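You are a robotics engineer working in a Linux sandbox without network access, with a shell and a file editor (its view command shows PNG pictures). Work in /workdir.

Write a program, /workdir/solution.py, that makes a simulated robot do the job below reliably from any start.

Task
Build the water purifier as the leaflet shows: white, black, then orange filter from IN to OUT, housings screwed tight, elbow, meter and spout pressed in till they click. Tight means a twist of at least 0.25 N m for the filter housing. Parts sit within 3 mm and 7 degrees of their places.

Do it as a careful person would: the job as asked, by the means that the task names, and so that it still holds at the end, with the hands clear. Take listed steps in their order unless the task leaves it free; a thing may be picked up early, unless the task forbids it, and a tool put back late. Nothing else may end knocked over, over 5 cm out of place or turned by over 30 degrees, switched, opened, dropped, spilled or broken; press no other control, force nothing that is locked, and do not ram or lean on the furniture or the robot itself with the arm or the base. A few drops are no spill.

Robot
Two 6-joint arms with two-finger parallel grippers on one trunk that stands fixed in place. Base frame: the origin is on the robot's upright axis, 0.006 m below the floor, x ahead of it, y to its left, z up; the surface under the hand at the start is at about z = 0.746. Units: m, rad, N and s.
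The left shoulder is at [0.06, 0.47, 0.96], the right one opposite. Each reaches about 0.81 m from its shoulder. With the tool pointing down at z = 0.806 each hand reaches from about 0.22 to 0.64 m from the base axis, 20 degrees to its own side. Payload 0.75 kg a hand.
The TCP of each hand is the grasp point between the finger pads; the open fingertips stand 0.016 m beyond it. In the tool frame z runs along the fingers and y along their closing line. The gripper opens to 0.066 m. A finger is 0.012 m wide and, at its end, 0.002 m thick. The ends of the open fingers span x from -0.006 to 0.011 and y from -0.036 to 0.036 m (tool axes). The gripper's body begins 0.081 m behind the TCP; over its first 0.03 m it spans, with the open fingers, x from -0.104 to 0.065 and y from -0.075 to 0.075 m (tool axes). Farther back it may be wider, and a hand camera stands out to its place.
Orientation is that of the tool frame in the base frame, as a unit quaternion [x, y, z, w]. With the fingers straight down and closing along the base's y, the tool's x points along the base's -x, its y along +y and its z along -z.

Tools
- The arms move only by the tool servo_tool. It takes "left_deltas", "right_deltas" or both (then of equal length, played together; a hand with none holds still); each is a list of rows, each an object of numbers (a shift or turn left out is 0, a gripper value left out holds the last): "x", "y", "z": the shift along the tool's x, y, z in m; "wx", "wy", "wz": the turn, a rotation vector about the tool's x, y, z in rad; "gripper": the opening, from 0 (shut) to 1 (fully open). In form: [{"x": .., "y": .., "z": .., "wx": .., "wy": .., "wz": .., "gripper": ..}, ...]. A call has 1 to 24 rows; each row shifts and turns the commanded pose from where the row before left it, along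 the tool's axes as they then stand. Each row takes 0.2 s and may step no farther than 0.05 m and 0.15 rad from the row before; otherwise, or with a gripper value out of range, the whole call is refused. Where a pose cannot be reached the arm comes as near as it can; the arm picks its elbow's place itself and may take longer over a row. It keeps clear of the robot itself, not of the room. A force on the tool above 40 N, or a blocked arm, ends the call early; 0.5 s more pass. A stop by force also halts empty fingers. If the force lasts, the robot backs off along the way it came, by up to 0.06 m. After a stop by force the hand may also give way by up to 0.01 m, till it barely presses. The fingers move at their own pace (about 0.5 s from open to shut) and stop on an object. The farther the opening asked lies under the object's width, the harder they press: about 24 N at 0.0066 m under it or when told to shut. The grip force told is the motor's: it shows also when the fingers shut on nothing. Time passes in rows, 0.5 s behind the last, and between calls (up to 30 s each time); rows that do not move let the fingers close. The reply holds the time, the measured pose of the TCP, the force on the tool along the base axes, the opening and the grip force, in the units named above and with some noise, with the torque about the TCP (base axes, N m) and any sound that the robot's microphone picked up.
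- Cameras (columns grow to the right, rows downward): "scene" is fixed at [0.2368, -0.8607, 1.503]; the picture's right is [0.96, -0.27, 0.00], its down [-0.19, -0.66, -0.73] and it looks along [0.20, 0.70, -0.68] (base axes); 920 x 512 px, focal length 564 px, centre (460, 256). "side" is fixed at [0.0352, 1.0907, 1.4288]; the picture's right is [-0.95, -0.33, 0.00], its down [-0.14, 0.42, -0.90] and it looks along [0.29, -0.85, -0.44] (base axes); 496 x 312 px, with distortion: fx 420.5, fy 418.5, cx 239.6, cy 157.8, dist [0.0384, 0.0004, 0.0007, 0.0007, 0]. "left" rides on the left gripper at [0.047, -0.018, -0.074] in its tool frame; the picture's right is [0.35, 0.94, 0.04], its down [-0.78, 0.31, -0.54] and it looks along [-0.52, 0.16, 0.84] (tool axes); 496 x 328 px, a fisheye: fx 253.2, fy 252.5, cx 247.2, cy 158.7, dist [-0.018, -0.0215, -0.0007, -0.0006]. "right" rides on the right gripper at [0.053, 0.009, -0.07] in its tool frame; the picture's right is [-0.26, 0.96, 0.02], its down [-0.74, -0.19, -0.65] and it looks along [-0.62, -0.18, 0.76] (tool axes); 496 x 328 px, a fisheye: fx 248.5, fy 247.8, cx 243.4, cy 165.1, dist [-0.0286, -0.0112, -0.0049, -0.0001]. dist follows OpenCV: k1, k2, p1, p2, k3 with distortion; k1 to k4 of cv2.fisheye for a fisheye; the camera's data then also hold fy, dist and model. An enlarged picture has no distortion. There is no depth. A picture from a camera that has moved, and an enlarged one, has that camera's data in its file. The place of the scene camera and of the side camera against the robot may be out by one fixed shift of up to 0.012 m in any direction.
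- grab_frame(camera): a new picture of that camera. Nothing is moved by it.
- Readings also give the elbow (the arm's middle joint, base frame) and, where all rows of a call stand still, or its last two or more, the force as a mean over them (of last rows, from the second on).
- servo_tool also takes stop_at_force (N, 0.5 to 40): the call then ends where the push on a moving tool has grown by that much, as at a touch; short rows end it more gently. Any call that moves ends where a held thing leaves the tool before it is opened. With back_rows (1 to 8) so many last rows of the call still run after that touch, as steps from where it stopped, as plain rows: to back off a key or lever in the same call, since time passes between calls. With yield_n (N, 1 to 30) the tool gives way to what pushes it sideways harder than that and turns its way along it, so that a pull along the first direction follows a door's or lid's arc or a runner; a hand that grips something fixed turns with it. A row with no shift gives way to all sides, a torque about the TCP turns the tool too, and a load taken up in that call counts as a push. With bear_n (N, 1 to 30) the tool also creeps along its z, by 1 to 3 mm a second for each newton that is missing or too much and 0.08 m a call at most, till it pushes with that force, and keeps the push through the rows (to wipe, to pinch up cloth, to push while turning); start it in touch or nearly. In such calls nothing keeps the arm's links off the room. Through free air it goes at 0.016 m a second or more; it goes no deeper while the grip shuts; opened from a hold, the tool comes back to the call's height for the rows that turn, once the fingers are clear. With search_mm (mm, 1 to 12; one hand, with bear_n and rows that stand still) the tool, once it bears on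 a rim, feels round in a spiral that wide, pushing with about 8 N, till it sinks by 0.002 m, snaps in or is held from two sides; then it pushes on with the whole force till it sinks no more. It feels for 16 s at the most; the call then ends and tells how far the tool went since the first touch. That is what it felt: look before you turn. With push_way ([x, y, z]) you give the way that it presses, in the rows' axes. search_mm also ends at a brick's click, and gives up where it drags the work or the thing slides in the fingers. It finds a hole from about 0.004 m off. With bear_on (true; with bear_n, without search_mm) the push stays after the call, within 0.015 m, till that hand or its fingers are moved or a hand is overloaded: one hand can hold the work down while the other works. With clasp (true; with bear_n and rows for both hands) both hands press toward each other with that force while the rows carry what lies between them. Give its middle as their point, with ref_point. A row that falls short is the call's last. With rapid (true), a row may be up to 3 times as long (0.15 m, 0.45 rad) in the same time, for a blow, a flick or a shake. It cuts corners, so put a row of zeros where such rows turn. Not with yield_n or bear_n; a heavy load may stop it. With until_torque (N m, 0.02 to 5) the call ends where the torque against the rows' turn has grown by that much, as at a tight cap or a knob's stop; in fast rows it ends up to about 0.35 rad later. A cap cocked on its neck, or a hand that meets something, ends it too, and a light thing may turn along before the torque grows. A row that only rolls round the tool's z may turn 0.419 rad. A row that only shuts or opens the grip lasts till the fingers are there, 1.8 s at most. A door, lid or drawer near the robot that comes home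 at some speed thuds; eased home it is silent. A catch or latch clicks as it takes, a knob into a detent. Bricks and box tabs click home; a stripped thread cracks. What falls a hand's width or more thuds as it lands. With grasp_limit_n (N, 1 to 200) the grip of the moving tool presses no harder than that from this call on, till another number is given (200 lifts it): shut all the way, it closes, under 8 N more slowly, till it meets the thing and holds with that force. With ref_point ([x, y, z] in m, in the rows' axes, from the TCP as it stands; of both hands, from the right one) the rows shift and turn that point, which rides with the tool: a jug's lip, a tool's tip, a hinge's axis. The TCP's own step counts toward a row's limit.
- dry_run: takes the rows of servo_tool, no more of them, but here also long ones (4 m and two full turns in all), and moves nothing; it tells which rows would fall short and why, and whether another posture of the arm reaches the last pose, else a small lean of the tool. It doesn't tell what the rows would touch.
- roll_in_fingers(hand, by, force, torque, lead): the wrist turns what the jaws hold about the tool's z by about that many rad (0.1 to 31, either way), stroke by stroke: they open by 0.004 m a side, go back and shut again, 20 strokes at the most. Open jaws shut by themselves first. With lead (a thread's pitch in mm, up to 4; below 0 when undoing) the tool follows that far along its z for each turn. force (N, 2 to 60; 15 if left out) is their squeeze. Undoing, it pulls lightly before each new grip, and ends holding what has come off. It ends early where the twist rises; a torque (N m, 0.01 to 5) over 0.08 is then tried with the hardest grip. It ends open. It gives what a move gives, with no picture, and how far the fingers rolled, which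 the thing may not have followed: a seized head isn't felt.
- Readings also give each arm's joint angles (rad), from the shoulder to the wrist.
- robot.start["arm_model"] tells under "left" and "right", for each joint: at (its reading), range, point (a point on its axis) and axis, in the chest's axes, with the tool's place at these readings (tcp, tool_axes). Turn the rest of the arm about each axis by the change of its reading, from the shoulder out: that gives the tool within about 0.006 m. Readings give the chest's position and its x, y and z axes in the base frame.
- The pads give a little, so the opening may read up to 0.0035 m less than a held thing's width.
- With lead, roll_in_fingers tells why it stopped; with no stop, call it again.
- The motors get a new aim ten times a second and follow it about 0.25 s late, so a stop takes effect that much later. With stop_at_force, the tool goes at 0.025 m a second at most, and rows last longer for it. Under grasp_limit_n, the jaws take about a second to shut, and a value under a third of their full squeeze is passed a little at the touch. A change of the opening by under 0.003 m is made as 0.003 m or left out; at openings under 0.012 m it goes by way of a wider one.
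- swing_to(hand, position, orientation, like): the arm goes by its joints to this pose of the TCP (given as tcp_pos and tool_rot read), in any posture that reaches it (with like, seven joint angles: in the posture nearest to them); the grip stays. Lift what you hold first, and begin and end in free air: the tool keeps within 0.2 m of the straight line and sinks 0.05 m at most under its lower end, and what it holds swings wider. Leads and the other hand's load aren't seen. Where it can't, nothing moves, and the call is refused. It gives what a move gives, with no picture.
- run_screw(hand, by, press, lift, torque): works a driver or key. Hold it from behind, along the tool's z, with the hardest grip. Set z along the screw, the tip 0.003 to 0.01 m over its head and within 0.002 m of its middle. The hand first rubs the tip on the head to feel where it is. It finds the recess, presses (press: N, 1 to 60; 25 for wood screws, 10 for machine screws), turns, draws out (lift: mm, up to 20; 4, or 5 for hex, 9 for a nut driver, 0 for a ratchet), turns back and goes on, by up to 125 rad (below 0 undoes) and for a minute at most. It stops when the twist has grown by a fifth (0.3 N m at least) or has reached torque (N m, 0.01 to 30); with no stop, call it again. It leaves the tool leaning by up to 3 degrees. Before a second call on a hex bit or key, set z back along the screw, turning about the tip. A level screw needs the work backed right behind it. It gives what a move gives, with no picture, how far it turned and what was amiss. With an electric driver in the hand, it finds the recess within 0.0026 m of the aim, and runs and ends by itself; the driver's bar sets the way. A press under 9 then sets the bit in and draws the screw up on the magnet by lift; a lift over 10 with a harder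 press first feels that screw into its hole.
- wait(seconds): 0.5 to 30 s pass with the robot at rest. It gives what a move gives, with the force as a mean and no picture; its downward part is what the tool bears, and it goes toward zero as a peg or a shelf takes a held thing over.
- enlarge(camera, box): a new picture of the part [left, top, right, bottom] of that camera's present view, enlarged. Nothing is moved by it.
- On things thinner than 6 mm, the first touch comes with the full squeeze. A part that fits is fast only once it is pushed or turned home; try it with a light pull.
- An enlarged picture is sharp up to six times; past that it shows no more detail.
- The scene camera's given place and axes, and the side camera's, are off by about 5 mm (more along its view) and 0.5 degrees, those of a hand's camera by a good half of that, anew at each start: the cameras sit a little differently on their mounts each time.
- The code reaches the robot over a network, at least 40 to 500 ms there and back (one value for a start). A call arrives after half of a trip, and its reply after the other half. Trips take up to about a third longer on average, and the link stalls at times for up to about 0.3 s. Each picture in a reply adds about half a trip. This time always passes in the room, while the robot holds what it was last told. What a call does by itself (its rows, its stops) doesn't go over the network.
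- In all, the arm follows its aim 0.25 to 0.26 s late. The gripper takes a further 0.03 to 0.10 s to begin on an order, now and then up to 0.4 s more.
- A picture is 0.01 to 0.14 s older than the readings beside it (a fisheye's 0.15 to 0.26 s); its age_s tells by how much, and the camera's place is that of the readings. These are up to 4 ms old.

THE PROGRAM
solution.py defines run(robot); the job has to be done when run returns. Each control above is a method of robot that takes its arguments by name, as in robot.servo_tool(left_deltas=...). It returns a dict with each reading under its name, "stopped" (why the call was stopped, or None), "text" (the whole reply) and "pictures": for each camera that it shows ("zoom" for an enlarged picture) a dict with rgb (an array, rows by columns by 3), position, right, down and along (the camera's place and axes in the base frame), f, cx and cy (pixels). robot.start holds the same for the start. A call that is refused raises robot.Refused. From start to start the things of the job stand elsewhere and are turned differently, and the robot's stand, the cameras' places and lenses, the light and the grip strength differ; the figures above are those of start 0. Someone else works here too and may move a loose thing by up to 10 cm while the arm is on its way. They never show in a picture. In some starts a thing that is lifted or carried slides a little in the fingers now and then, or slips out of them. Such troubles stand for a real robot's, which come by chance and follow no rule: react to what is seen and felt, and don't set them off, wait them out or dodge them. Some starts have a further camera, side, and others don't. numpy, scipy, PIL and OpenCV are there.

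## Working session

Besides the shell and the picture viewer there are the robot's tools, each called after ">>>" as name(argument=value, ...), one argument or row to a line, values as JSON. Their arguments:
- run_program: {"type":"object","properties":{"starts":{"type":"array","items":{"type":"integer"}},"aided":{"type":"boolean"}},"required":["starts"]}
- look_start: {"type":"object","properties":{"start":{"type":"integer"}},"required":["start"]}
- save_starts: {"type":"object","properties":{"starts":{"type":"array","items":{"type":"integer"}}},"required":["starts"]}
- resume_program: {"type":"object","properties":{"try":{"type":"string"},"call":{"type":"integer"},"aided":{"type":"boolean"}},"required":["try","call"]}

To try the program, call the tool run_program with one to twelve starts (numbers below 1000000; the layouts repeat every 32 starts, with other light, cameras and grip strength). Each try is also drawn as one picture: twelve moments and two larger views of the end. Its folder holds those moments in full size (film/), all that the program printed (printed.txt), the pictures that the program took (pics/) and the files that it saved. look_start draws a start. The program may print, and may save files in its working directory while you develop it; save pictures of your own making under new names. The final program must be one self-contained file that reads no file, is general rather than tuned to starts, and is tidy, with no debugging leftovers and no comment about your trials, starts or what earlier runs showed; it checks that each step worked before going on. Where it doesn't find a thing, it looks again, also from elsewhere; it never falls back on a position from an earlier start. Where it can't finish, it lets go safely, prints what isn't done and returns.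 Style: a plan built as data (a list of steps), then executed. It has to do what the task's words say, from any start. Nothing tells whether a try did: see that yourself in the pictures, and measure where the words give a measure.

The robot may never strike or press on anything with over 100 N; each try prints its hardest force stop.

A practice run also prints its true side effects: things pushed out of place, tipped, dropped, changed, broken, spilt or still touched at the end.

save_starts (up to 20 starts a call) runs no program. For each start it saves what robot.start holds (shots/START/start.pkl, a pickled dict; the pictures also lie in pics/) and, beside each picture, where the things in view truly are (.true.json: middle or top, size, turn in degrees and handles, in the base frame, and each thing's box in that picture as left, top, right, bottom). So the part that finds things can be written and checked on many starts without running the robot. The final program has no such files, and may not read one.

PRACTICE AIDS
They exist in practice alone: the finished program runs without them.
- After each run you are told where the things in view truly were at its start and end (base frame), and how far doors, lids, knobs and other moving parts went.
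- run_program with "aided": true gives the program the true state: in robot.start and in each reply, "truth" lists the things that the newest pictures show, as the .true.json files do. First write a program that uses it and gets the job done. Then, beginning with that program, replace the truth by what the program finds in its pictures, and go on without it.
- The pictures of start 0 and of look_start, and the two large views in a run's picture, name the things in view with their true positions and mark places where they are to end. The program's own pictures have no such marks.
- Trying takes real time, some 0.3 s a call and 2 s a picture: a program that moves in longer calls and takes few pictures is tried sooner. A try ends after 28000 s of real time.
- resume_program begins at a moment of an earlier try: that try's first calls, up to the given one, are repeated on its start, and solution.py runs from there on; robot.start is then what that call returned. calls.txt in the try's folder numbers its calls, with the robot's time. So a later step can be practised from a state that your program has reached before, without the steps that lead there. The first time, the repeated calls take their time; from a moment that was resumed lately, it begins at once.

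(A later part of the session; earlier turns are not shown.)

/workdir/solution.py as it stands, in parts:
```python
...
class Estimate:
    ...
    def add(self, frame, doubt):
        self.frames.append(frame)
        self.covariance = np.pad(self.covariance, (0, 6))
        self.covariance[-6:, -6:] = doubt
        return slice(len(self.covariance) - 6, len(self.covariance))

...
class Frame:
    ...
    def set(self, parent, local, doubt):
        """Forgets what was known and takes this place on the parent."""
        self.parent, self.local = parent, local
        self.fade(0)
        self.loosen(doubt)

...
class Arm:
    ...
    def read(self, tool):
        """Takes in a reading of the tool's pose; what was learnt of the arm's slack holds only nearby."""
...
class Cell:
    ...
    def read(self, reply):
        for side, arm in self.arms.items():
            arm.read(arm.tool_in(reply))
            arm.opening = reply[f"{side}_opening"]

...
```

```bash
cd /workdir && cat > tools/unused.py <<'E'
import ast,re,collections
src=open('solution.py').read()
t=ast.parse(src)
words=collections.Counter(re.findall(r'[A-Za-z_]\w*',src))
names=set()
for n in ast.walk(t):
    if isinstance(n,(ast.FunctionDef,ast.ClassDef)): names.add(n.name)
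    if isinstance(n,ast.Attribute) and isinstance(n.ctx,ast.Store): names.add(n.attr)
    if isinstance(n,(ast.Import,ast.ImportFrom)):
        for a in n.names: names.add((a.asname or a.name).split('.')[0])
for n in t.body:
    if isinstance(n,ast.Assign):
        for m in ast.walk(n):
            if isinstance(m,ast.Name) and isinstance(m.ctx,ast.Store): names.add(m.id)
loads=collections.Counter()
for n in ast.walk(t):
    if isinstance(n,ast.Name) and isinstance(n.ctx,ast.Load): loads[n.id]+=1
    if isinstance(n,ast.Attribute) and isinstance(n.ctx,ast.Load): loads[n.attr]+=1
print('never loaded:',sorted(n for n in names if not loads[n]))
for f in ast.walk(t):
    if isinstance(f,ast.FunctionDef):
        st={m.id for m in ast.walk(f) if isinstance(m,ast.Name) and isinstance(m.ctx,ast.Store)}|{a.arg for a in f.args.args+f.args.kwonlyargs}
        ld={m.id for m in ast.walk(f) if isinstance(m,ast.Name) and isinstance(m.ctx,ast.Load)}
        u=[x for x in st-ld if x not in('_','self')]
        if u: print(f.name,f.lineno,u)
E
python tools/unused.py; grep -n "open(\|pickle\|truth\|start0\|trial\|TODO\|debug\|imwrite\|np.save" solution.py; grep -n "print(" solution.py; grep -n "#" solution.py | head -60
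```

```text
never loaded: ['run']
2723:            print(f"Stopped, because {mishap}. Not done: {'; '.join(step.words for step in PLAN[done:-1])}.")
2725:    print("The purifier is built.")
33:# ---------------------------------------------------------------------------------------------------- geometry
129:# ------------------------------------------------------------------------------------------------------ shapes
131:# log(red / green), log(blue / green), the leeway of each, and the range of log(brightness)
490:# Corners of a finger, with y counted outward from half the opening.
494:# A place for the fingers: the point between the pads (mm), the width there, how far that point lies from the
495:# fingertips, how much it is disliked, the way that the fingers close (None: any way across the part's axis), and the
496:# height on the part that fingers from above must not pass.
498:# A kind of thing: what points down as it stands or lies, the likeliest first; the ways in which it may be put down;
499:# whether it is round; and the poses, in its own frame, in which it looks much the same.
536:# ---------------------------------------------------------------------------------------------------- pictures
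796:# -------------------------------------------------------------------------------------------------- kinematics
858:# ------------------------------------------------------------------------------------- the estimate of the world
995:# -------------------------------------------------------------------------------------------------------- arms
1003:# Balls that cover the gripper's body: x, y, z and radius in the tool's frame, in mm.
1167:# ---------------------------------------------------------------------------------------------------- the cell
1173:# How far the table may lie off its place before a camera, as long as nothing has been seen.
1543:# ---------------------------------------------------------------------------------------------------- planning
1679:# ---------------------------------------------------------------------------------------------- grasps and relays
1681:# The hand's frame in the part's frame, the part's width between the fingers, and how much the hold is disliked.
1683:# One carry: the part, the arm, its hold, where the part is let go, and whether that is its goal.
1708:# The ports in which a fitting may stand loosely for a new hold, and how deep it then stands.
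1993:# ------------------------------------------------------------------------------------------------------ moving
2094:# ----------------------------------------------------------------------------------------------------- finding
2205:# ---------------------------------------------------------------------------------------------------- handling
2207:# How far a part may have slid in the fingers: as a rule, and if it is not seen within that or has missed its place.
2466:# ---------------------------------------------------------------------------------------------------- building
2649:# ---------------------------------------------------------------------------------------------------- the plan
```

```bash
cd /workdir && cat src/j_work.py src/k_run.py
```

```text
# ---------------------------------------------------------------------------------------------------- handling

# How far a part may have slid in the fingers: as a rule, and if it is not seen within that or has missed its place.
SLIDES = [spreads(np.array([shift, 0.3, shift]), np.array([lean, angle, lean]))
          for shift, angle, lean in ((1, 2, 0.3), (5, 10, 3), (15, 15, 5))]
MOST_TRIES_WITH_LOAD = 3


class Handler(Finder):
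    """Takes parts and puts them somewhere."""

    def miss(self, thing, words):
        if thing.parent is self.cell.table:
            thing.blanks.append(thing.middle)
        thing.lose()
        raise Trouble(words)

    def check_up(self, things):
        """Sees from afar that the loose ones of the parts are where they are thought to be."""
        self.park_both()
        for thing in things:
            if thing in self.cell.loose and not thing.missed_here:
                verdicts = self.cell.watch(thing, self.cell.fixed_cameras)
                if verdicts and not any(verdicts):
                    self.miss(thing, f"the {thing.name} is not where it was")

    def confirm(self, leg):
        """Sees, from just above it, that the part is still where it was."""
        cell, thing = self.cell, leg.thing
        before, loose = thing.pose @ leg.hold.frame, thing.parent is cell.table
        doubt = rest_doubt(thing.kind, thing.local, 3, 4 if thing.local[2, 2] < 0.9 else 0.3)
        thing.loosen_about(thing.shape.bounds[0], doubt)
        verdicts = cell.watch(thing, [leg.arm.side])
        decisive = verdicts and loose and not thing.missed_here
        if not (any(verdicts) or decisive):
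            verdicts = cell.watch(thing, cell.fixed_cameras)
        if not any(verdicts) and (verdicts or loose):
            self.miss(thing, f"the {thing.name} is not where it was")
        if norm((thing.pose @ leg.hold.frame - before)[:3, 3]) > 8 * MM:
            raise Trouble(f"the {thing.name} needs another hold")

    def close_on(self, leg):
        """Shuts the fingers, and checks by their opening that the part is between them."""
        self.set_opening(leg.arm, 0)
        if not max(leg.hold.width - 4 * MM, 2 * MM) < leg.arm.opening < leg.hold.width + 3 * MM:
            self.miss(leg.thing, f"the fingers missed the {leg.thing.name}")

    def approach(self, leg):
        """Brings the open fingers round the part."""
        thing, arm, opening = leg.thing, leg.arm, opening_for(leg.hold.width)
        way = way_back(thing, thing.pose, thing.pose @ leg.hold.frame)
        arm.shunned.append(thing.pose @ leg.hold.frame)
        self.set_opening(arm, opening)
        self.travel(arm, arm.posture(shifted(thing.pose @ leg.hold.frame, way)))
        self.confirm(leg)
        arm.work, arm.way_out = thing, (opening, way)
        for back in [back for back in (0.1, 0.028, 0.012, 0.004, 0) if back < norm(way)]:
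            self.glide(arm, shifted(thing.pose @ leg.hold.frame, back * unit(way)))
            if back == 0.028:
                self.confirm(leg)
        arm.shunned.pop()

    def take(self, leg):
        thing, arm = leg.thing, leg.arm
        self.approach(leg)
        arm.shunned.append(arm.hand.pose)
        self.close_on(leg)
        thing.hand_over(arm.hand)
        thing.local = shifted(thing.local, -apply(thing.local, leg.hold.frame[:3, 3])[1] * Y)
        thing.loosen_about(leg.hold.frame[:3, 3], spreads(0, 0.8))
        arm.load, arm.tries_with_load, thing.taken_from = thing, 0, thing.pose
        if not leg.stop.holds(thing) or (thing.clicked and not leg.stop.push):
            self.lift(arm)
        arm.shunned.pop()

    def see_load(self, arm, cameras, others=()):
        """Sees how the part sits in the fingers, where it may have slid; tells whether no camera denies it."""
        thing = arm.load
        radius = max(0.06, thing.shape.bounds[1] + 0.02) if others else None
        for doubt in SLIDES[1:] if arm.tries_with_load > 1 else SLIDES:
            thing.loosen_about(inverse(thing.local)[:3, 3], doubt)
            verdicts = self.cell.watch(thing, cameras, others, radius)
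            if any(verdicts) or not verdicts:
                return True
        thing.set(arm.hand, thing.local, SLIDES[0])
        return False

    def lift(self, arm):
        """Raises the part straight out of what it stands in."""
        thing = arm.load
        if thing.depth:
            start = arm.hand.pose
            self.draw(arm, start, Z, thing.depth - MM, 9 * MM, 30 if thing.clicked else 12)
            if thing.clicked:
                self.leave_load(arm)
                raise Trouble(f"the {thing.name} sits askew and does not come out again")
            self.glide(arm, shifted(start, (thing.depth + HOVER) * Z))
            thing.depth = 0
            self.see_load(arm, [arm.side])

    def aim(self, leg, height):
        """The frame of the hand that holds the part so high over the leg's stop."""
        return shifted(leg.stop.pose, height * Z) @ inverse(leg.thing.local)

    def line_up(self, leg, entry):
        """Brings the part to just above a height at which it enters something, by what the cameras show of both."""
        cell, arm, base, before = self.cell, leg.arm, leg.stop.base, leg.thing.local
        self.glide(arm, self.aim(leg, entry + 0.012))
        if base is cell.table:
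            self.see_load(arm, [arm.side])
        else:
            cell.manifold.loosen(spreads(np.array([0.3, 0.3, 0]), 0.1 * Z))
            cell.see(cell.panorama(arm.side), cell.manifold)
            if base is not cell.manifold:
                base.loosen(spreads(0, np.array([0.7, 0.7, 0])))
            if not self.see_load(arm, cell.fixed_cameras + [arm.side], [base]) and len(leg.thing.blanks) < 2:
                leg.thing.blanks.append(leg.thing.middle)
                arm.tries_with_load = MOST_TRIES_WITH_LOAD
                raise Trouble(f"the {leg.thing.name} is not seen in the fingers")
        if step_size(self.aim(leg, 0), leg.stop.pose @ inverse(before)) > 0.6:
            raise Trouble(f"the {leg.thing.name} slid in the fingers")
        for height in (0.008, 0.005, 0.002):
            self.glide(arm, self.aim(leg, entry + height))

    def lowest(self, leg):
        """The least height over the stop to which the hand has room to go; a pushed part may slide in the fingers."""
        thing, arm, stop = leg.thing, leg.arm, leg.stop
        balls = np.vstack([finger_balls(arm.opening), finger_balls(opening_for(leg.hold.width)), arm.body])
        heights, radii = np.arange(3, -26 if stop.push else -3.1, -0.5) * MM, balls[:, 3]
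        middles = apply(self.aim(leg, 0), balls[:, :3]) + heights[:, None, None] * Z
        free = clearances(self.cell, middles, radii, [thing]).min(1) > (-2.5 if stop.push else 0.3) * MM
        free &= (heights > -3.1 * MM) | (gaps_to(thing.shape, stop.pose, middles, radii)[:, radii > 0].min(1) > 0)
        return heights[max(np.cumprod(free).sum() - 1, 0)]

    def sink(self, leg):
        """Lowers the part till it rests; where it sticks, the push grows as far as is safe there."""
        thing, arm, stop, lowest = leg.thing, leg.arm, leg.stop, self.lowest(leg)
        thing.depth, push, trim = max(stop.entries[0], SOCKET_DEPTH), 0, np.zeros(3)
        for _ in range(24):
            before = stop.offset(thing)[2]
            aim = self.aim(leg, before - 2 * MM if push else max(before - 4 * MM, lowest))
            stopped = self.glide(arm, shifted(aim, trim), push)["stopped"]
            trim, height = trimmed(trim, stop.offset(thing) * (1, 1, 0), 3 * MM), stop.offset(thing)[2]
            if stopped or thing.clicked or height < lowest + 0.7 * MM:
                break
            if before - height < MM:
                limit = stop.push if height < 3 * MM else np.clip(stop.push, 6, np.inf if stop.holds(thing) else 12)
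                if push >= limit:
                    break
                push = min(push + 6, limit)
        arrived = stop.holds(thing) if stop.entries[-1] else height < 4 * MM
        if push:
            self.glide(arm, self.aim(leg, height), 0)
        if not arrived:
            raise Trouble(f"the {thing.name} did not go down into its place")

    def let_go(self, leg):
        """Opens the fingers and backs off; the part is taken to stay as it was held."""
        thing, arm = leg.thing, leg.arm
        thing.hand_over(leg.stop.base)
        arm.load, arm.way_out = None, (opening_for(leg.hold.width), way_back(thing, thing.pose, arm.hand.pose))
        self.back_off(arm)

    def put(self, leg):
        """Brings the held part to the leg's stop; if it stands in that already, it is only turned and pushed."""
        thing, arm, stop = leg.thing, leg.arm, leg.stop
        arm.shunned.append(self.aim(leg, 0))
        hand = inverse(thing.local)
        turning = free_turn(self.cell, arm, thing, hand, arm.opening, stop) if stop.holds(thing) else None
        if turning is not None:
            self.follow(arm, turning, 0)
        else:
            self.lift(arm)
            self.travel(arm, arm.posture(self.aim(leg, stop.entries[0] + HOVER)))
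            for entry in stop.entries:
                thing.depth = stop.entries[0] - entry
                self.line_up(leg, entry)
        self.sink(leg)
        arm.shunned.pop()
        self.let_go(leg)

    def leave_load(self, arm):
        """Opens the fingers and backs off; the part will have to be looked for."""
        thing, arm.load = arm.load, None
        arm.way_out = opening_for(arm.opening + MM), way_back(thing, thing.pose, arm.hand.pose)
        thing.lose()
        self.back_off(arm)

    def see_left(self, leg):
        """Sees whether the part stayed where it was let go."""
        self.see_at(leg.thing, leg.stop.base, leg.stop.local)

    def put_down(self, arm):
        """Gets rid of the held part: on a free spot if that can be, else on whatever it comes to rest on below."""
        thing, arm.tries_with_load = arm.load, max(arm.tries_with_load, MOST_TRIES_WITH_LOAD) + 1
        leg = arm.tries_with_load <= MOST_TRIES_WITH_LOAD + 1 and resting_leg(self.cell, thing)
        if leg:
            self.put(leg)
            return self.see_left(leg)
        for _ in range(60):
            before = arm.hand.pose
            if self.glide(arm, shifted(before, -7 * MM * Z), 0)["stopped"] or (before - arm.hand.pose)[2, 3] < 2 * MM:
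                break
        return self.leave_load(arm)

    def make_room(self, things, choose):
        """Moves away one of the fewest neighbours without which choose would give a leg for the parts."""
        cell = self.cell
        for count, thing in itertools.product((1, 2, 4), things):
            others = sorted((other for other in cell.loose if other is not thing),
                            key=lambda other: norm(other.middle - thing.middle))
            for some in itertools.combinations(others[:4], count):
                with cell.without(some):
                    freed = choose([thing])
                for other in some if freed else ():
                    if clearing_leg(cell, other, thing):
                        return self.see_left(self.carry([other], lambda held: clearing_leg(cell, held[0], thing)))
        raise OutOfReach(f"no hand can bring the {things[0].name} to its place")

    def settle_others(self, things):
        """Puts down any other part that is still held, and finds any that got lost."""
        for other in self.cell.things:
            if other not in things and self.cell.arm_with(other):
                self.put_down(self.cell.arm_with(other))
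            if other not in things and not other.parent and other.last_seen is not None and not self.locate(other):
                other.last_seen = None

    def carry(self, things, choose):
        """Does the leg that choose gives for the parts, and gives it back.

        Where the leg ends is chosen anew once it is seen how the part really sits in the fingers."""
        self.settle_others(things)
        arm = next(filter(None, map(self.cell.arm_with, things)), None)
        if not arm:
            leg = choose(things)
            if not leg:
                self.check_up(things)
                self.make_room(things, choose)
                raise Trouble(f"the {things[0].name} was hemmed in")
            self.take(leg)
            arm = leg.arm
        leg = arm.tries_with_load < MOST_TRIES_WITH_LOAD and choose([arm.load])
        if not leg:
            self.put_down(arm)
            raise Trouble(f"the {things[0].name} needs another hold")
        arm.tries_with_load += 1
        self.put(leg)
        return leg

    def free_hands(self):
        for arm in self.cell.arms.values():
            self.back_off(arm)

    def withdraw(self):
        """Puts down what is still held, and takes both hands away."""
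        for arm in self.cell.arms.values():
            if arm.load:
                self.put_down(arm)
        self.park_both()


# ---------------------------------------------------------------------------------------------------- building

SCREW_PUSH, FIRM_PUSH = 4, 30
SEATED_TORQUE, TIGHT_READING = 0.35, 0.5
MOST_TURN, STROKE_RESERVE = 2000 * DEG, 15 * DEG


class Seat(namedtuple("Seat", "part base foot yaw entries release push")):
    """Where a part belongs on a base: its foot (mm) and yaw (degrees), the heights at which the foot meets something
    on the way down, the height at which the part is let go, and the hardest push (N) that it gets."""

    @property
    def home(self):
        return pose(np.array(self.foot) * MM, turn(self.yaw * DEG * Z))

    @property
    def loosely(self):
        """The seat of a fitting that is only stood in its port."""
        return self._replace(release=self.entries[0] - LOOSE_DEPTH / MM, push=0)

    def stop(self, cell):
        return Stop(cell.named(self.base)[0], shifted(self.home, (self.release - self.foot[2]) * MM * Z),
                    tuple((entry - self.release) * MM for entry in self.entries), self.push)

    def has(self, thing, height=1.8 * MM, angle=6 * DEG):
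        """Whether the part was seen in the seat, at most so high over its home and so far turned."""
        off = inverse(self.home) @ thing.local
        yaw = 0 if thing.kind.round else abs(yaw_of(off[:3, 0]))
        return (isinstance(thing.parent, Thing) and thing.parent.name == self.base and norm(off[:2, 3]) < 2.5 * MM
                and off[2, 3] < height and max(angle_between(off[:3, 2], Z), yaw) < angle)

    def takes(self, thing):
        """Whether the part may go home now. A click locks a fitting's turn, so that has to be seen right before."""
        return thing.kind.round or (self.has(thing, 7 * MM, 20 * DEG) and not thing.clicked)


class Builder(Handler):
    """Fits the parts."""

    def find_again(self, thing, seat):
        """Looks for a lost part, first in the seat if it was last seen over that; an insert is hidden there."""
        goal = seat.stop(self.cell)
        over = thing.last_seen is not None and norm((thing.last_seen - goal.pose[:3, 3])[:2]) < thing.shape.bounds[1]
        guess = (goal.base, seat.home) if over and thing.kind.round and seat.part not in INSERTS else None
        if not self.locate(thing, guess):
            if not (over and seat.part in INSERTS):
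                raise Trouble(f"the {thing.name} was not found")
            thing.set(goal.base, seat.home, SEAT_DOUBT)
        if goal.holds(thing) and thing.parent is not goal.base:
            if not self.see_at(thing, goal.base, inverse(goal.base.pose) @ thing.pose):
                raise Trouble(f"the {thing.name} was not found")
        if thing.parent is goal.base:
            thing.depth = max(goal.entries[0], SOCKET_DEPTH)

    def bring(self, seat, is_there):
        """Carries a part to the seat, leg by leg, till it is seen to be there; gives the part."""
        cell, goal = self.cell, seat.stop(self.cell)
        for _ in range(7):
            things = [thing for thing in cell.named(seat.part) if not thing.fitted]
            for thing in things:
                if not thing.parent:
                    self.find_again(thing, seat)
                if is_there(thing):
                    return thing
            things = [thing for thing in things if cell.arm_with(thing) or goal.holds(thing)] or things
            stop = goal if seat.takes(things[0]) else seat.loosely.stop(cell)
            leg = self.carry(things, lambda some: next_leg(cell, some, stop)[1])
            if leg.last and seat.part in INSERTS:
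                leg.thing.set(goal.base, seat.home, SEAT_DOUBT)
            elif not (leg.last and seat.part == "ring" and self.see_at(leg.thing, goal.base, seat.home)):
                self.see_left(leg)
        raise Trouble(f"the {seat.part} did not get home")

    def set_aside(self, seats):
        """Moves the parts that would be out of reach behind the manifold once those before them stand on it."""
        cell, homes, foreseen = self.cell, {"manifold": pose()}, []
        for i, seat in enumerate(seats):
            goal = seat.stop(cell)
            goal = goal._replace(base=cell.manifold, local=homes[seat.base] @ goal.local)
            if all(later.part != seat.part for later in seats[i + 1:]):
                for thing in cell.named(seat.part):
                    if not thing.parent and thing.last_seen is not None:
                        self.locate(thing)
                    if cell.arm_with(thing) or (thing in cell.loose and better_early(cell, thing, goal, foreseen)):
                        with contextlib.suppress(OutOfReach):
                            self.see_left(self.carry([thing], lambda some: early_leg(cell, some[0], goal, foreseen)[1]))
            homes[seat.part] = homes[seat.base] @ seat.home
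            foreseen.append((KINDS[seat.part].shape, cell.manifold.pose @ homes[seat.part]))

    def stand_loosely(self, seat, barring):
        """Stands a fitting loosely in its port now, if the part of the other seat would bar its way there later."""
        cell, goal = self.cell, seat.stop(self.cell)
        thing, foreseen = cell.named(seat.part)[0], [(KINDS[barring.part].shape, barring.stop(cell).pose)]
        leg = thing in cell.loose and next_leg(cell, [thing], goal, foreseen)[1]
        if not (leg and leg.last):
            self.bring(seat, lambda fitting: fitting.parent is goal.base and goal.holds(fitting))

    def place(self, seat):
        self.bring(seat, seat.has).fitted = True

    def press_in(self, seat):
        """Presses a plug in, and harder if it stands proud; with each try a little more of that is let pass.

        If it seems to lie too deep, its lower rim has been taken for its upper one, and it is sought higher up."""
        heights = iter((1.4 * MM, 1.9 * MM))

        def is_home(plug):
            if seat.has(plug, -2.5 * MM) and not self.see_at(plug, plug.parent, shifted(seat.home, 6 * MM * Z)):
                raise Trouble("the plug is not seen in its filter")
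            return seat.has(plug, 6 * MM) and seat.has(plug, next(heights, 2.3 * MM))

        self.bring(seat, lambda plug: seat.has(plug, 6 * MM))
        self.bring(seat._replace(push=FIRM_PUSH), is_home).fitted = True

    def straighten(self, seat):
        """Sets a seated part upright if it leans; with each try a little more of a lean is let pass."""
        thing, angles = self.cell.named(seat.part)[0], itertools.count(1.2 * DEG, 0.5 * DEG)
        thing.fitted = False
        if thing.parent is self.cell.manifold:
            self.see_at(thing, thing.parent, thing.local)
        with contextlib.suppress(OutOfReach):
            self.bring(seat, lambda part: seat.has(part, angle=next(angles)))
        thing.fitted = seat.has(thing)
        if not thing.fitted:
            raise Trouble(f"the {thing.name} cannot be set upright")

    def click_in(self, seat):
        """Presses a fitting in till it clicks, or till it is seen right down after several hard pushes."""
        looks = itertools.count()
        self.bring(seat, lambda thing: seat.has(thing) if thing.clicked
                   else next(looks) > 4 and seat.has(thing, 0.5 * MM)).fitted = True

    def swivel(self, leg, start, end, push=None, **options):
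        """Turns the hand clockwise about the axis of the part, from one angle past the leg's hold to another."""
        place, angles = leg.thing.pose, np.linspace(start, end, 2 + int(abs(end - start) / (7.5 * DEG)))[1:]
        hands = place @ frames(np.zeros(3), spin(2, -angles)) @ leg.hold.frame
        if push is not None:
            hands[:, 2, 3] = leg.arm.hand.pose[2, 3]
        reply = self.follow(leg.arm, leg.arm.posture(hands), push, **options)
        lag = yaw_of((inverse(place) @ leg.arm.hand.pose @ inverse(hands[-1]) @ place)[:3, 0])
        return reply, end - lag

    def tighten(self, leg, angle):
        """Goes on in small steps from where the twist began to grow; tells whether the housing then is tight."""
        for start in angle + np.arange(3) * 6 * DEG:
            reply, _ = self.swivel(leg, start, start + 6 * DEG, SCREW_PUSH)
            if reply[f"{leg.arm.side}_wrist_torque"][2] > TIGHT_READING:
                return True
        return False

    def screw_down(self, leg, stroke):
        """Turns the housing, stroke by stroke, till it is tight."""
        for _ in range(int(MOST_TURN / stroke)):
            self.close_on(leg)
            reply, angle = self.swivel(leg, 0, stroke, SCREW_PUSH, until_torque=SEATED_TORQUE)
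            seated = "torque" in (reply["stopped"] or "") or reply[f"{leg.arm.side}_wrist_torque"][2] > SEATED_TORQUE
            if seated and self.tighten(leg, angle):
                return
            self.glide(leg.arm, leg.arm.hand.pose, 0)
            if not self.open_to(leg.arm, FULL_OPENING):
                leg.arm.shunned.append(leg.arm.hand.pose)
                raise Trouble("the fingers have no room to open")
            self.swivel(leg, angle, 0)
        raise Trouble("the housing did not get tight")

    def screw_on(self, seat):
        """Puts a housing on its thread and screws it down. The hand keeps to the height of the thread's start, and
        has room to sink from there."""
        cell = self.cell
        thing = self.bring(seat, lambda housing: seat.has(housing, 9 * MM))
        thing.set(cell.manifold, seat.home, spreads(np.array([0.5, 0.5, 3]), 0.3))
        leg, span = longest_stroke(cell, thing)
        thing.local = shifted(seat.home, 3 * MM * Z)
        self.approach(leg)
        leg.arm.shunned.append(leg.arm.hand.pose)
        thing.local = shifted(thing.local, (seat.release * MM - thing.local[2, 3]) * Z)
        self.screw_down(leg, max(span - STROKE_RESERVE, 0.7 * span))
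        self.back_off(leg.arm)
        thing.fitted = self.see_at(thing, cell.manifold, seat.home) and seat.has(thing)
        if not thing.fitted:
            raise Trouble("the housing is not down on its ring")


# ---------------------------------------------------------------------------------------------------- the plan

Step = namedtuple("Step", "words action arguments", defaults=((),))


def on_boss(part, colour, height, entries, release, push):
    return Seat(part, "manifold", (0, BOSSES[colour], height), 0, entries, release, push)


def in_port(part, port, yaw, depth, release_depth, push):
    x, y, top = PORTS[port]
    return Seat(part, "manifold", (x, y, top - depth), yaw, (top,), top - release_depth, push)


RING_STEPS = [Step(f"lay a ring round the {colour} filter's boss", Builder.place,
                   [on_boss("ring", colour, 0, (17,), 17, 0)]) for colour in BOSSES]
FILTER_STEPS = [Step(f"set the {colour} filter on its spigot", Builder.place,
                     [on_boss(f"{colour} filter", colour, 16, (32,), 16, 12)]) for colour in BOSSES]
PLUG_STEPS = [Step(f"push a plug into the {colour} filter", Builder.press_in,
                   [Seat("plug", f"{colour} filter", (0, 0, 86.5), 0, (95,), 86.5, 24)]) for colour in BOSSES]
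MIDDLE_FIRST = ("black", "white", "orange")
UPRIGHT_STEPS = [Step(f"see that the {colour} filter stands upright", Builder.straighten,
                      [on_boss(f"{colour} filter", colour, 16, (32,), 16, 6)]) for colour in MIDDLE_FIRST]
HOUSING_STEPS = [Step(f"screw a housing tight over the {colour} filter", Builder.screw_on,
                      [on_boss("housing", colour, 5, (120, 16), 11, SCREW_PUSH)]) for colour in MIDDLE_FIRST]
PORT_STEPS = [
    Step("put the strainer into IN", Builder.place, [in_port("strainer", "IN", 0, 38, 7, 0)]),
    Step("put the restrictor into OUT", Builder.place, [in_port("restrictor", "OUT", 0, 38, 7, 0)]),
    Step("click the elbow into IN", Builder.click_in, [in_port("elbow", "IN", 90, 17, 17, FIRM_PUSH)]),
    Step("click the meter into its port", Builder.click_in, [in_port("meter", "METER", 0, 17, 17, FIRM_PUSH)]),
    Step("click the spout into OUT", Builder.click_in, [in_port("spout", "OUT", 180, 17, 17, FIRM_PUSH)]),
]
SPOUT_AHEAD = Step("bring the spout over early if the meter would bar its way", Builder.stand_loosely,
                   [PORT_STEPS[4].arguments[0].loosely, PORT_STEPS[3].arguments[0]])
SEATS = [step.arguments[0] for step in FILTER_STEPS + PLUG_STEPS + HOUSING_STEPS + PORT_STEPS]
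SET_ASIDE = Step("set aside the parts that would get out of reach", Builder.set_aside, [SEATS])
WITHDRAW = Step("take the hands away", Builder.withdraw)
PLAN = [
    Step("look over the table", Builder.survey),
    *(Step(f"learn the errors of the {side} arm", Builder.calibrate, [side]) for side in HANDS),
    Step("find the remaining parts", Builder.find_the_rest),
    *RING_STEPS,
    SET_ASIDE,
    *FILTER_STEPS,
    *PLUG_STEPS,
    SET_ASIDE,
    *itertools.chain(*zip(UPRIGHT_STEPS, HOUSING_STEPS)),
    *PORT_STEPS[:3],
    SPOUT_AHEAD,
    *PORT_STEPS[3:],
    WITHDRAW,
]
ATTEMPTS = 12


def attempt(builder, step):
    """Does the step, again after each mishap; gives the last mishap if it could not be done."""
    mishap = None
    for _ in range(ATTEMPTS):
        try:
            builder.free_hands()
            step.action(builder, *step.arguments)
            return None
        except Exception as trouble:
            mishap = trouble
    return mishap


def run(robot):
    builder = Builder(robot)
    for done, step in enumerate(PLAN):
        mishap = attempt(builder, step)
        if mishap:
            attempt(builder, WITHDRAW)
            print(f"Stopped, because {mishap}. Not done: {'; '.join(step.words for step in PLAN[done:-1])}.")
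            return
    print("The purifier is built.")
```

>>> run_program(
  starts=[120,121,122,123,124,125,126,127],
)

```text
start 120: the program ran to its end; ended at 1940 s after 1181 calls; force stops 0; side effects: none; picture: runs/040_start120/film.png
truly, at the start (base frame, m): sealing ring middle [0.379, -0.066, 0.748], turned -124.0 degrees; white filter middle [0.659, -0.18, 0.779], turned 119.0 degrees; filter plug middle [0.513, -0.365, 0.74], turned -54.0 degrees; sealing ring middle [0.356, -0.154, 0.748], turned -103.0 degrees; black filter middle [0.632, -0.335, 0.779], turned 59.0 degrees; filter plug middle [0.346, -0.315, 0.74], turned 128.0 degrees; sealing ring middle [0.333, -0.24, 0.748], turned -102.0 degrees; orange filter middle [0.511, -0.578, 0.779], turned -131.0 degrees; filter plug middle [0.342, -0.459, 0.74], turned -56.0 degrees; inlet strainer middle [0.424, -0.126, 0.74], turned -115.0 degrees; flow restrictor middle [0.4, -0.339, 0.74], turned -169.0 degrees; filter housing middle [0.597, 0.12, 0.761], turned -76.0 degrees; filter housing middle [0.383, 0.311, 0.761], turned 109.0 degrees; filter housing middle [0.534, 0.278, 0.761], turned -4.0 degrees; inlet elbow middle [0.465, 0.146, 0.741], turned 60.0 degrees; pressure meter middle [0.329, 0.206, 0.752], turned -72.0 degrees
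truly, at the end (base frame, m): sealing ring middle [0.533, -0.256, 0.764], turned 164.0 degrees; white filter middle [0.546, -0.076, 0.825], turned 155.0 degrees; filter plug middle [0.535, -0.255, 0.873], turned -49.0 degrees; sealing ring middle [0.546, -0.076, 0.764], turned 115.0 degrees; black filter middle [0.541, -0.165, 0.825], turned 64.0 degrees; filter plug middle [0.541, -0.165, 0.873], turned -46.0 degrees; sealing ring middle [0.539, -0.166, 0.764], turned 42.0 degrees; orange filter middle [0.534, -0.255, 0.825], turned 155.0 degrees; filter plug middle [0.546, -0.077, 0.873], turned 140.0 degrees; inlet strainer middle [0.471, -0.035, 0.77], turned -102.0 degrees; flow restrictor middle [0.453, -0.285, 0.77], turned -13.0 degrees; filter housing middle [0.533, -0.256, 0.828], turned 91.0 degrees; filter housing middle [0.54, -0.166, 0.828], turned 138.0 degrees; filter housing middle [0.546, -0.076, 0.828], turned 164.0 degrees; inlet elbow middle [0.471, -0.028, 0.808], turned -93.0 degrees; pressure meter middle [0.465, -0.115, 0.784], turned 51.0 degrees
The purifier is built.

start 121: the program ran to its end; ended at 1874 s after 1322 calls; force stops 0; side effects: none; picture: runs/040_start121/film.png
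truly, at the start (base frame, m): sealing ring middle [0.381, -0.02, 0.762], turned -101.0 degrees; white filter middle [0.455, -0.448, 0.793], turned 107.0 degrees; filter plug middle [0.38, -0.46, 0.754], turned 95.0 degrees; sealing ring middle [0.361, -0.113, 0.762], turned 74.0 degrees; black filter middle [0.457, -0.377, 0.793], turned 67.0 degrees; filter plug middle [0.474, -0.286, 0.754], turned 59.0 degrees; sealing ring middle [0.342, -0.205, 0.762], turned 79.0 degrees; orange filter middle [0.386, -0.315, 0.793], turned 29.0 degrees; filter plug middle [0.356, 0.158, 0.754], turned 27.0 degrees; inlet strainer middle [0.626, -0.252, 0.754], turned -18.0 degrees; flow restrictor middle [0.309, -0.293, 0.754], turned -12.0 degrees; filter housing middle [0.584, 0.186, 0.775], turned 0.0 degrees; filter housing middle [0.645, 0.308, 0.775], turned 37.0 degrees; filter housing middle [0.498, 0.417, 0.775], turned -27.0 degrees; inlet elbow middle [0.39, 0.315, 0.754], turned 103.0 degrees; pressure meter middle [0.496, 0.342, 0.766], turned 1.0 degrees
truly, at the end (base frame, m): sealing ring middle [0.557, -0.08, 0.778], turned -91.0 degrees; white filter middle [0.565, 0.009, 0.839], turned -82.0 degrees; filter plug middle [0.547, -0.17, 0.887], turned 4.0 degrees; sealing ring middle [0.565, 0.01, 0.778], turned 109.0 degrees; black filter middle [0.557, -0.081, 0.839], turned -46.0 degrees; filter plug middle [0.556, -0.082, 0.887], turned -6.0 degrees; sealing ring middle [0.548, -0.17, 0.778], turned 73.0 degrees; orange filter middle [0.548, -0.17, 0.839], turned -147.0 degrees; filter plug middle [0.564, 0.009, 0.887], turned 122.0 degrees; inlet strainer middle [0.49, 0.051, 0.784], turned -37.0 degrees; flow restrictor middle [0.468, -0.198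, 0.784], turned 122.0 degrees; filter housing middle [0.548, -0.17, 0.842], turned 146.0 degrees; filter housing middle [0.557, -0.08, 0.842], turned 134.0 degrees; filter housing middle [0.565, 0.009, 0.842], turned 104.0 degrees; inlet elbow middle [0.491, 0.058, 0.822], turned -95.0 degrees; pressure meter middle [0.483, -0.028, 0.798], turned 95.0 degrees
The purifier is built.

start 122: the program ran to its end; ended at 1991 s after 1203 calls; force stops 0; side effects: none; picture: runs/040_start122/film.png
truly, at the start (base frame, m): sealing ring middle [0.34, 0.315, 0.755], turned 93.0 degrees; white filter middle [0.396, -0.017, 0.786], turned 153.0 degrees; filter plug middle [0.417, -0.113, 0.747], turned -27.0 degrees; sealing ring middle [0.344, 0.229, 0.755], turned -111.0 degrees; black filter middle [0.542, -0.362, 0.786], turned 149.0 degrees; filter plug middle [0.598, -0.1, 0.747], turned -25.0 degrees; sealing ring middle [0.349, 0.142, 0.755], turned 72.0 degrees; orange filter middle [0.599, -0.153, 0.786], turned 128.0 degrees; filter plug middle [0.436, 0.438, 0.747], turned 153.0 degrees; inlet strainer middle [0.327, -0.266, 0.748], turned 159.0 degrees; flow restrictor middle [0.644, 0.089, 0.748], turned 120.0 degrees; filter housing middle [0.494, 0.672, 0.768], turned 52.0 degrees; filter housing middle [0.636, 0.377, 0.768], turned -1.0 degrees; filter housing middle [0.689, 0.585, 0.768], turned -155.0 degrees; inlet elbow middle [0.452, 0.348, 0.748], turned -112.0 degrees; pressure meter middle [0.635, 0.274, 0.76], turned 34.0 degrees
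truly, at the end (base frame, m): sealing ring middle [0.534, 0.246, 0.771], turned -59.0 degrees; white filter middle [0.535, 0.247, 0.832], turned 61.0 degrees; filter plug middle [0.53, 0.156, 0.88], turned -50.0 degrees; sealing ring middle [0.531, 0.157, 0.771], turned 9.0 degrees; black filter middle [0.531, 0.157, 0.832], turned -163.0 degrees; filter plug middle [0.527, 0.067, 0.88], turned -36.0 degrees; sealing ring middle [0.528, 0.067, 0.771], turned 171.0 degrees; orange filter middle [0.527, 0.067, 0.832], turned -155.0 degrees; filter plug middle [0.535, 0.247, 0.88], turned -119.0 degrees; inlet strainer middle [0.458, 0.285, 0.778], turned 67.0 degrees; flow restrictor middle [0.448, 0.035, 0.778], turned -102.0 degrees; filter housing middle [0.531, 0.157, 0.835], turned -143.0 degrees; filter housing middle [0.534, 0.247, 0.835], turned 98.0 degrees; filter housing middle [0.528, 0.067, 0.835], turned 109.0 degrees; inlet elbow middle [0.458, 0.292, 0.815], turned -91.0 degrees; pressure meter middle [0.455, 0.205, 0.792], turned 111.0 degrees
The purifier is built.

start 123: the program ran to its end; ended at 2158 s after 1186 calls; force stops 0; side effects: none; picture: runs/040_start123/film.png
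truly, at the start (base frame, m): sealing ring middle [0.32, 0.0, 0.753], turned 79.0 degrees; white filter middle [0.295, -0.332, 0.784], turned -42.0 degrees; filter plug middle [0.488, -0.338, 0.745], turned 15.0 degrees; sealing ring middle [0.303, -0.088, 0.753], turned 82.0 degrees; black filter middle [0.493, -0.565, 0.784], turned -35.0 degrees; filter plug middle [0.542, -0.234, 0.745], turned -48.0 degrees; sealing ring middle [0.287, -0.177, 0.753], turned -96.0 degrees; orange filter middle [0.413, -0.446, 0.784], turned 144.0 degrees; filter plug middle [0.356, -0.362, 0.745], turned -28.0 degrees; inlet strainer middle [0.453, -0.308, 0.745], turned 77.0 degrees; flow restrictor middle [0.536, 0.042, 0.745], turned -134.0 degrees; filter housing middle [0.524, 0.122, 0.766], turned 1.0 degrees; filter housing middle [0.691, 0.199, 0.766], turned 172.0 degrees; filter housing middle [0.479, 0.363, 0.766], turned 78.0 degrees; inlet elbow middle [0.607, 0.128, 0.745], turned -176.0 degrees; pressure meter middle [0.291, 0.386, 0.757], turned -140.0 degrees
truly, at the end (base frame, m): sealing ring middle [0.48, 0.015, 0.769], turned 29.0 degrees; white filter middle [0.48, 0.015, 0.83], turned -153.0 degrees; filter plug middle [0.479, -0.075, 0.878], turned 175.0 degrees; sealing ring middle [0.478, -0.164, 0.769], turned 160.0 degrees; black filter middle [0.479, -0.074, 0.83], turned -147.0 degrees; filter plug middle [0.48, 0.015, 0.878], turned -78.0 degrees; sealing ring middle [0.479, -0.074, 0.769], turned 66.0 degrees; orange filter middle [0.477, -0.164, 0.83], turned -147.0 degrees; inlet strainer middle [0.402, 0.052, 0.775], turned 45.0 degrees; flow restrictor middle [0.399, -0.198, 0.775], turned 38.0 degrees; filter housing middle [0.48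, 0.016, 0.833], turned 80.0 degrees; filter housing middle [0.477, -0.164, 0.833], turned 115.0 degrees; filter housing middle [0.479, -0.074, 0.833], turned 108.0 degrees; inlet elbow middle [0.403, 0.059, 0.813], turned -91.0 degrees; pressure meter middle [0.401, -0.028, 0.789], turned -20.0 degrees; outlet spout middle [0.375, -0.198, 0.845], turned -91.0 degrees
The purifier is built.

start 124: the program ran to its end; ended at 2009 s after 1139 calls; force stops 0; side effects: none; picture: runs/040_start124/film.png
truly, at the start (base frame, m): sealing ring middle [0.354, -0.079, 0.748], turned -108.0 degrees; white filter middle [0.65, -0.209, 0.779], turned 87.0 degrees; filter plug middle [0.513, -0.417, 0.74], turned -66.0 degrees; sealing ring middle [0.357, -0.169, 0.748], turned 92.0 degrees; black filter middle [0.545, -0.452, 0.779], turned 108.0 degrees; filter plug middle [0.43, -0.387, 0.74], turned -58.0 degrees; sealing ring middle [0.359, -0.259, 0.748], turned 94.0 degrees; orange filter middle [0.394, -0.514, 0.779], turned -123.0 degrees; filter plug middle [0.639, -0.373, 0.74], turned -87.0 degrees; inlet strainer middle [0.328, -0.009, 0.741], turned 24.0 degrees; flow restrictor middle [0.535, -0.636, 0.741], turned 134.0 degrees; filter housing middle [0.649, 0.048, 0.762], turned -31.0 degrees; filter housing middle [0.342, 0.157, 0.762], turned -135.0 degrees; filter housing middle [0.435, 0.325, 0.762], turned 159.0 degrees; inlet elbow middle [0.595, 0.257, 0.742], turned 18.0 degrees; pressure meter middle [0.517, -0.016, 0.759], turned -46.0 degrees
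truly, at the end (base frame, m): sealing ring middle [0.545, -0.176, 0.764], turned 69.0 degrees; white filter middle [0.547, -0.087, 0.826], turned 144.0 degrees; filter plug middle [0.547, -0.088, 0.874], turned -117.0 degrees; sealing ring middle [0.542, -0.266, 0.764], turned -41.0 degrees; black filter middle [0.544, -0.177, 0.826], turned 137.0 degrees; filter plug middle [0.544, -0.176, 0.874], turned -179.0 degrees; sealing ring middle [0.547, -0.086, 0.764], turned -76.0 degrees; orange filter middle [0.543, -0.266, 0.826], turned -86.0 degrees; filter plug middle [0.542, -0.266, 0.874], turned 30.0 degrees; inlet strainer middle [0.469, -0.05, 0.771], turned 34.0 degrees; flow restrictor middle [0.463, -0.299, 0.771], turned -58.0 degrees; filter housing middle [0.542, -0.267, 0.828], turned -101.0 degrees; filter housing middle [0.544, -0.177, 0.828], turned -143.0 degrees; filter housing middle [0.546, -0.087, 0.828], turned 108.0 degrees; inlet elbow middle [0.469, -0.043, 0.809], turned -90.0 degrees; pressure meter middle [0.467, -0.13, 0.785], turned -77.0 degrees
The purifier is built.

start 125: the program ran to its end; ended at 1848 s after 1177 calls; force stops 0; side effects: none; picture: runs/040_start125/film.png
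truly, at the start (base frame, m): sealing ring middle [0.362, -0.171, 0.75], turned -84.0 degrees; white filter middle [0.617, -0.377, 0.781], turned 147.0 degrees; filter plug middle [0.29, -0.512, 0.742], turned 170.0 degrees; sealing ring middle [0.37, -0.257, 0.75], turned -107.0 degrees; black filter middle [0.577, -0.449, 0.781], turned 110.0 degrees; filter plug middle [0.403, -0.472, 0.742], turned 14.0 degrees; sealing ring middle [0.38, -0.35, 0.75], turned -102.0 degrees; orange filter middle [0.59, -0.709, 0.781], turned 43.0 degrees; filter plug middle [0.402, -0.581, 0.742], turned 147.0 degrees; inlet strainer middle [0.581, -0.276, 0.743], turned -109.0 degrees; flow restrictor middle [0.3, -0.339, 0.743], turned -150.0 degrees; filter housing middle [0.612, 0.074, 0.764], turned -85.0 degrees; filter housing middle [0.469, 0.11, 0.764], turned -27.0 degrees; filter housing middle [0.304, 0.18, 0.764], turned 23.0 degrees; inlet elbow middle [0.437, -0.018, 0.744], turned -14.0 degrees; pressure meter middle [0.494, 0.243, 0.755], turned 144.0 degrees
truly, at the end (base frame, m): sealing ring middle [0.512, -0.253, 0.766], turned -142.0 degrees; white filter middle [0.509, -0.163, 0.828], turned -51.0 degrees; filter plug middle [0.515, -0.343, 0.876], turned -117.0 degrees; sealing ring middle [0.51, -0.163, 0.766], turned 136.0 degrees; black filter middle [0.512, -0.253, 0.828], turned 31.0 degrees; filter plug middle [0.512, -0.253, 0.876], turned 85.0 degrees; sealing ring middle [0.515, -0.343, 0.766], turned 18.0 degrees; orange filter middle [0.515, -0.343, 0.828], turned 176.0 degrees; filter plug middle [0.508, -0.164, 0.876], turned -32.0 degrees; flow restrictor middle [0.438, -0.38, 0.773], turned -11.0 degrees; filter housing middle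 [0.515, -0.343, 0.83], turned 73.0 degrees; filter housing middle [0.509, -0.163, 0.83], turned 90.0 degrees; filter housing middle [0.512, -0.253, 0.83], turned -168.0 degrees; inlet elbow middle [0.43, -0.124, 0.811], turned -88.0 degrees; pressure meter middle [0.433, -0.211, 0.787], turned -174.0 degrees; outlet spout middle [0.414, -0.38, 0.843], turned -91.0 degrees
The purifier is built.

start 126: the program ran to its end; ended at 1619 s after 1156 calls; force stops 0; side effects: none; picture: runs/040_start126/film.png
truly, at the start (base frame, m): sealing ring middle [0.317, -0.096, 0.757], turned 95.0 degrees; white filter middle [0.614, -0.05, 0.788], turned 74.0 degrees; filter plug middle [0.481, -0.314, 0.749], turned 5.0 degrees; sealing ring middle [0.332, -0.185, 0.757], turned -84.0 degrees; black filter middle [0.637, -0.181, 0.788], turned -140.0 degrees; filter plug middle [0.407, -0.5, 0.749], turned 1.0 degrees; sealing ring middle [0.346, -0.275, 0.757], turned 99.0 degrees; orange filter middle [0.536, -0.403, 0.788], turned 75.0 degrees; filter plug middle [0.374, -0.456, 0.749], turned -164.0 degrees; inlet strainer middle [0.525, 0.305, 0.749], turned 141.0 degrees; flow restrictor middle [0.492, -0.389, 0.749], turned -134.0 degrees; filter housing middle [0.514, 0.144, 0.77], turned -171.0 degrees; filter housing middle [0.52, 0.419, 0.77], turned -124.0 degrees; filter housing middle [0.258, 0.227, 0.77], turned -118.0 degrees; inlet elbow middle [0.618, 0.23, 0.75], turned -110.0 degrees; pressure meter middle [0.611, 0.051, 0.761], turned 135.0 degrees
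truly, at the end (base frame, m): sealing ring middle [0.501, -0.101, 0.773], turned 16.0 degrees; white filter middle [0.498, -0.011, 0.834], turned 108.0 degrees; filter plug middle [0.497, -0.011, 0.882], turned -42.0 degrees; sealing ring middle [0.498, -0.011, 0.773], turned 104.0 degrees; black filter middle [0.501, -0.101, 0.834], turned -109.0 degrees; filter plug middle [0.5, -0.101, 0.882], turned -167.0 degrees; sealing ring middle [0.503, -0.19, 0.773], turned -89.0 degrees; orange filter middle [0.504, -0.19, 0.834], turned 97.0 degrees; filter plug middle [0.504, -0.191, 0.882], turned -2.0 degrees; inlet strainer middle [0.419, 0.022, 0.779], turned -111.0 degrees; flow restrictor middle [0.427, -0.229, 0.779], turned 75.0 degrees; filter housing middle [0.498, -0.011, 0.837], turned 112.0 degrees; filter housing middle [0.501, -0.1, 0.837], turned 63.0 degrees; filter housing middle [0.504, -0.19, 0.837], turned 62.0 degrees; inlet elbow middle [0.419, 0.029, 0.817], turned -88.0 degrees; pressure meter middle [0.421, -0.058, 0.794], turned 167.0 degrees
The purifier is built.

start 127: the program ran to its end; ended at 1915 s after 1144 calls; force stops 0; side effects: none; picture: runs/040_start127/film.png
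truly, at the start (base frame, m): sealing ring middle [0.329, 0.085, 0.754], turned -81.0 degrees; white filter middle [0.245, -0.275, 0.785], turned 161.0 degrees; filter plug middle [0.573, -0.178, 0.746], turned 115.0 degrees; sealing ring middle [0.313, -0.004, 0.754], turned 75.0 degrees; black filter middle [0.424, -0.319, 0.785], turned -152.0 degrees; filter plug middle [0.655, -0.434, 0.746], turned -65.0 degrees; sealing ring middle [0.297, -0.092, 0.754], turned 79.0 degrees; orange filter middle [0.396, -0.232, 0.785], turned 158.0 degrees; filter plug middle [0.583, 0.047, 0.746], turned -57.0 degrees; inlet strainer middle [0.469, -0.33, 0.747], turned 22.0 degrees; flow restrictor middle [0.265, -0.174, 0.747], turned -62.0 degrees; filter housing middle [0.53, 0.156, 0.767], turned 148.0 degrees; filter housing middle [0.469, 0.279, 0.767], turned 5.0 degrees; filter housing middle [0.491, 0.389, 0.767], turned 5.0 degrees; inlet elbow middle [0.378, 0.421, 0.747], turned 172.0 degrees; pressure meter middle [0.634, 0.213, 0.759], turned -170.0 degrees
truly, at the end (base frame, m): sealing ring middle [0.499, 0.052, 0.77], turned -137.0 degrees; white filter middle [0.499, 0.052, 0.831], turned 95.0 degrees; filter plug middle [0.5, 0.052, 0.879], turned 70.0 degrees; sealing ring middle [0.489, -0.037, 0.77], turned 107.0 degrees; black filter middle [0.489, -0.038, 0.831], turned 31.0 degrees; filter plug middle [0.489, -0.038, 0.879], turned 28.0 degrees; sealing ring middle [0.479, -0.127, 0.77], turned -129.0 degrees; orange filter middle [0.48, -0.127, 0.831], turned -93.0 degrees; filter plug middle [0.48, -0.128, 0.88], turned -2.0 degrees; inlet strainer middle [0.424, 0.095, 0.777], turned 99.0 degrees; flow restrictor middle [0.399, -0.154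, 0.777], turned 147.0 degrees; filter housing middle [0.489, -0.038, 0.834], turned -96.0 degrees; filter housing middle [0.499, 0.052, 0.834], turned 81.0 degrees; filter housing middle [0.48, -0.127, 0.834], turned 161.0 degrees; inlet elbow middle [0.426, 0.102, 0.814], turned -96.0 degrees; pressure meter middle [0.416, 0.015, 0.791], turned -154.0 degrees
The purifier is built.
```

```bash
cd /workdir && cp solution.py clean_040.py && ls runs/040_start123 runs/040_start123/film && ls runs/040_start123/pics | tail -8
```

```text
runs/040_start123:
calls.txt
film
film.png
pics
printed.txt
solution.py

runs/040_start123/film:
00_0s.png
01_49s.png
02_102s.png
03_204s.png
04_317s.png
05_509s.png
06_732s.png
07_911s.png
08_1125s.png
09_1460s.png
10_1794s.png
11_2158s.png
973_zoom.json
973_zoom.png
974_zoom.json
974_zoom.png
990_zoom.json
990_zoom.png
992_zoom.json
992_zoom.png
```

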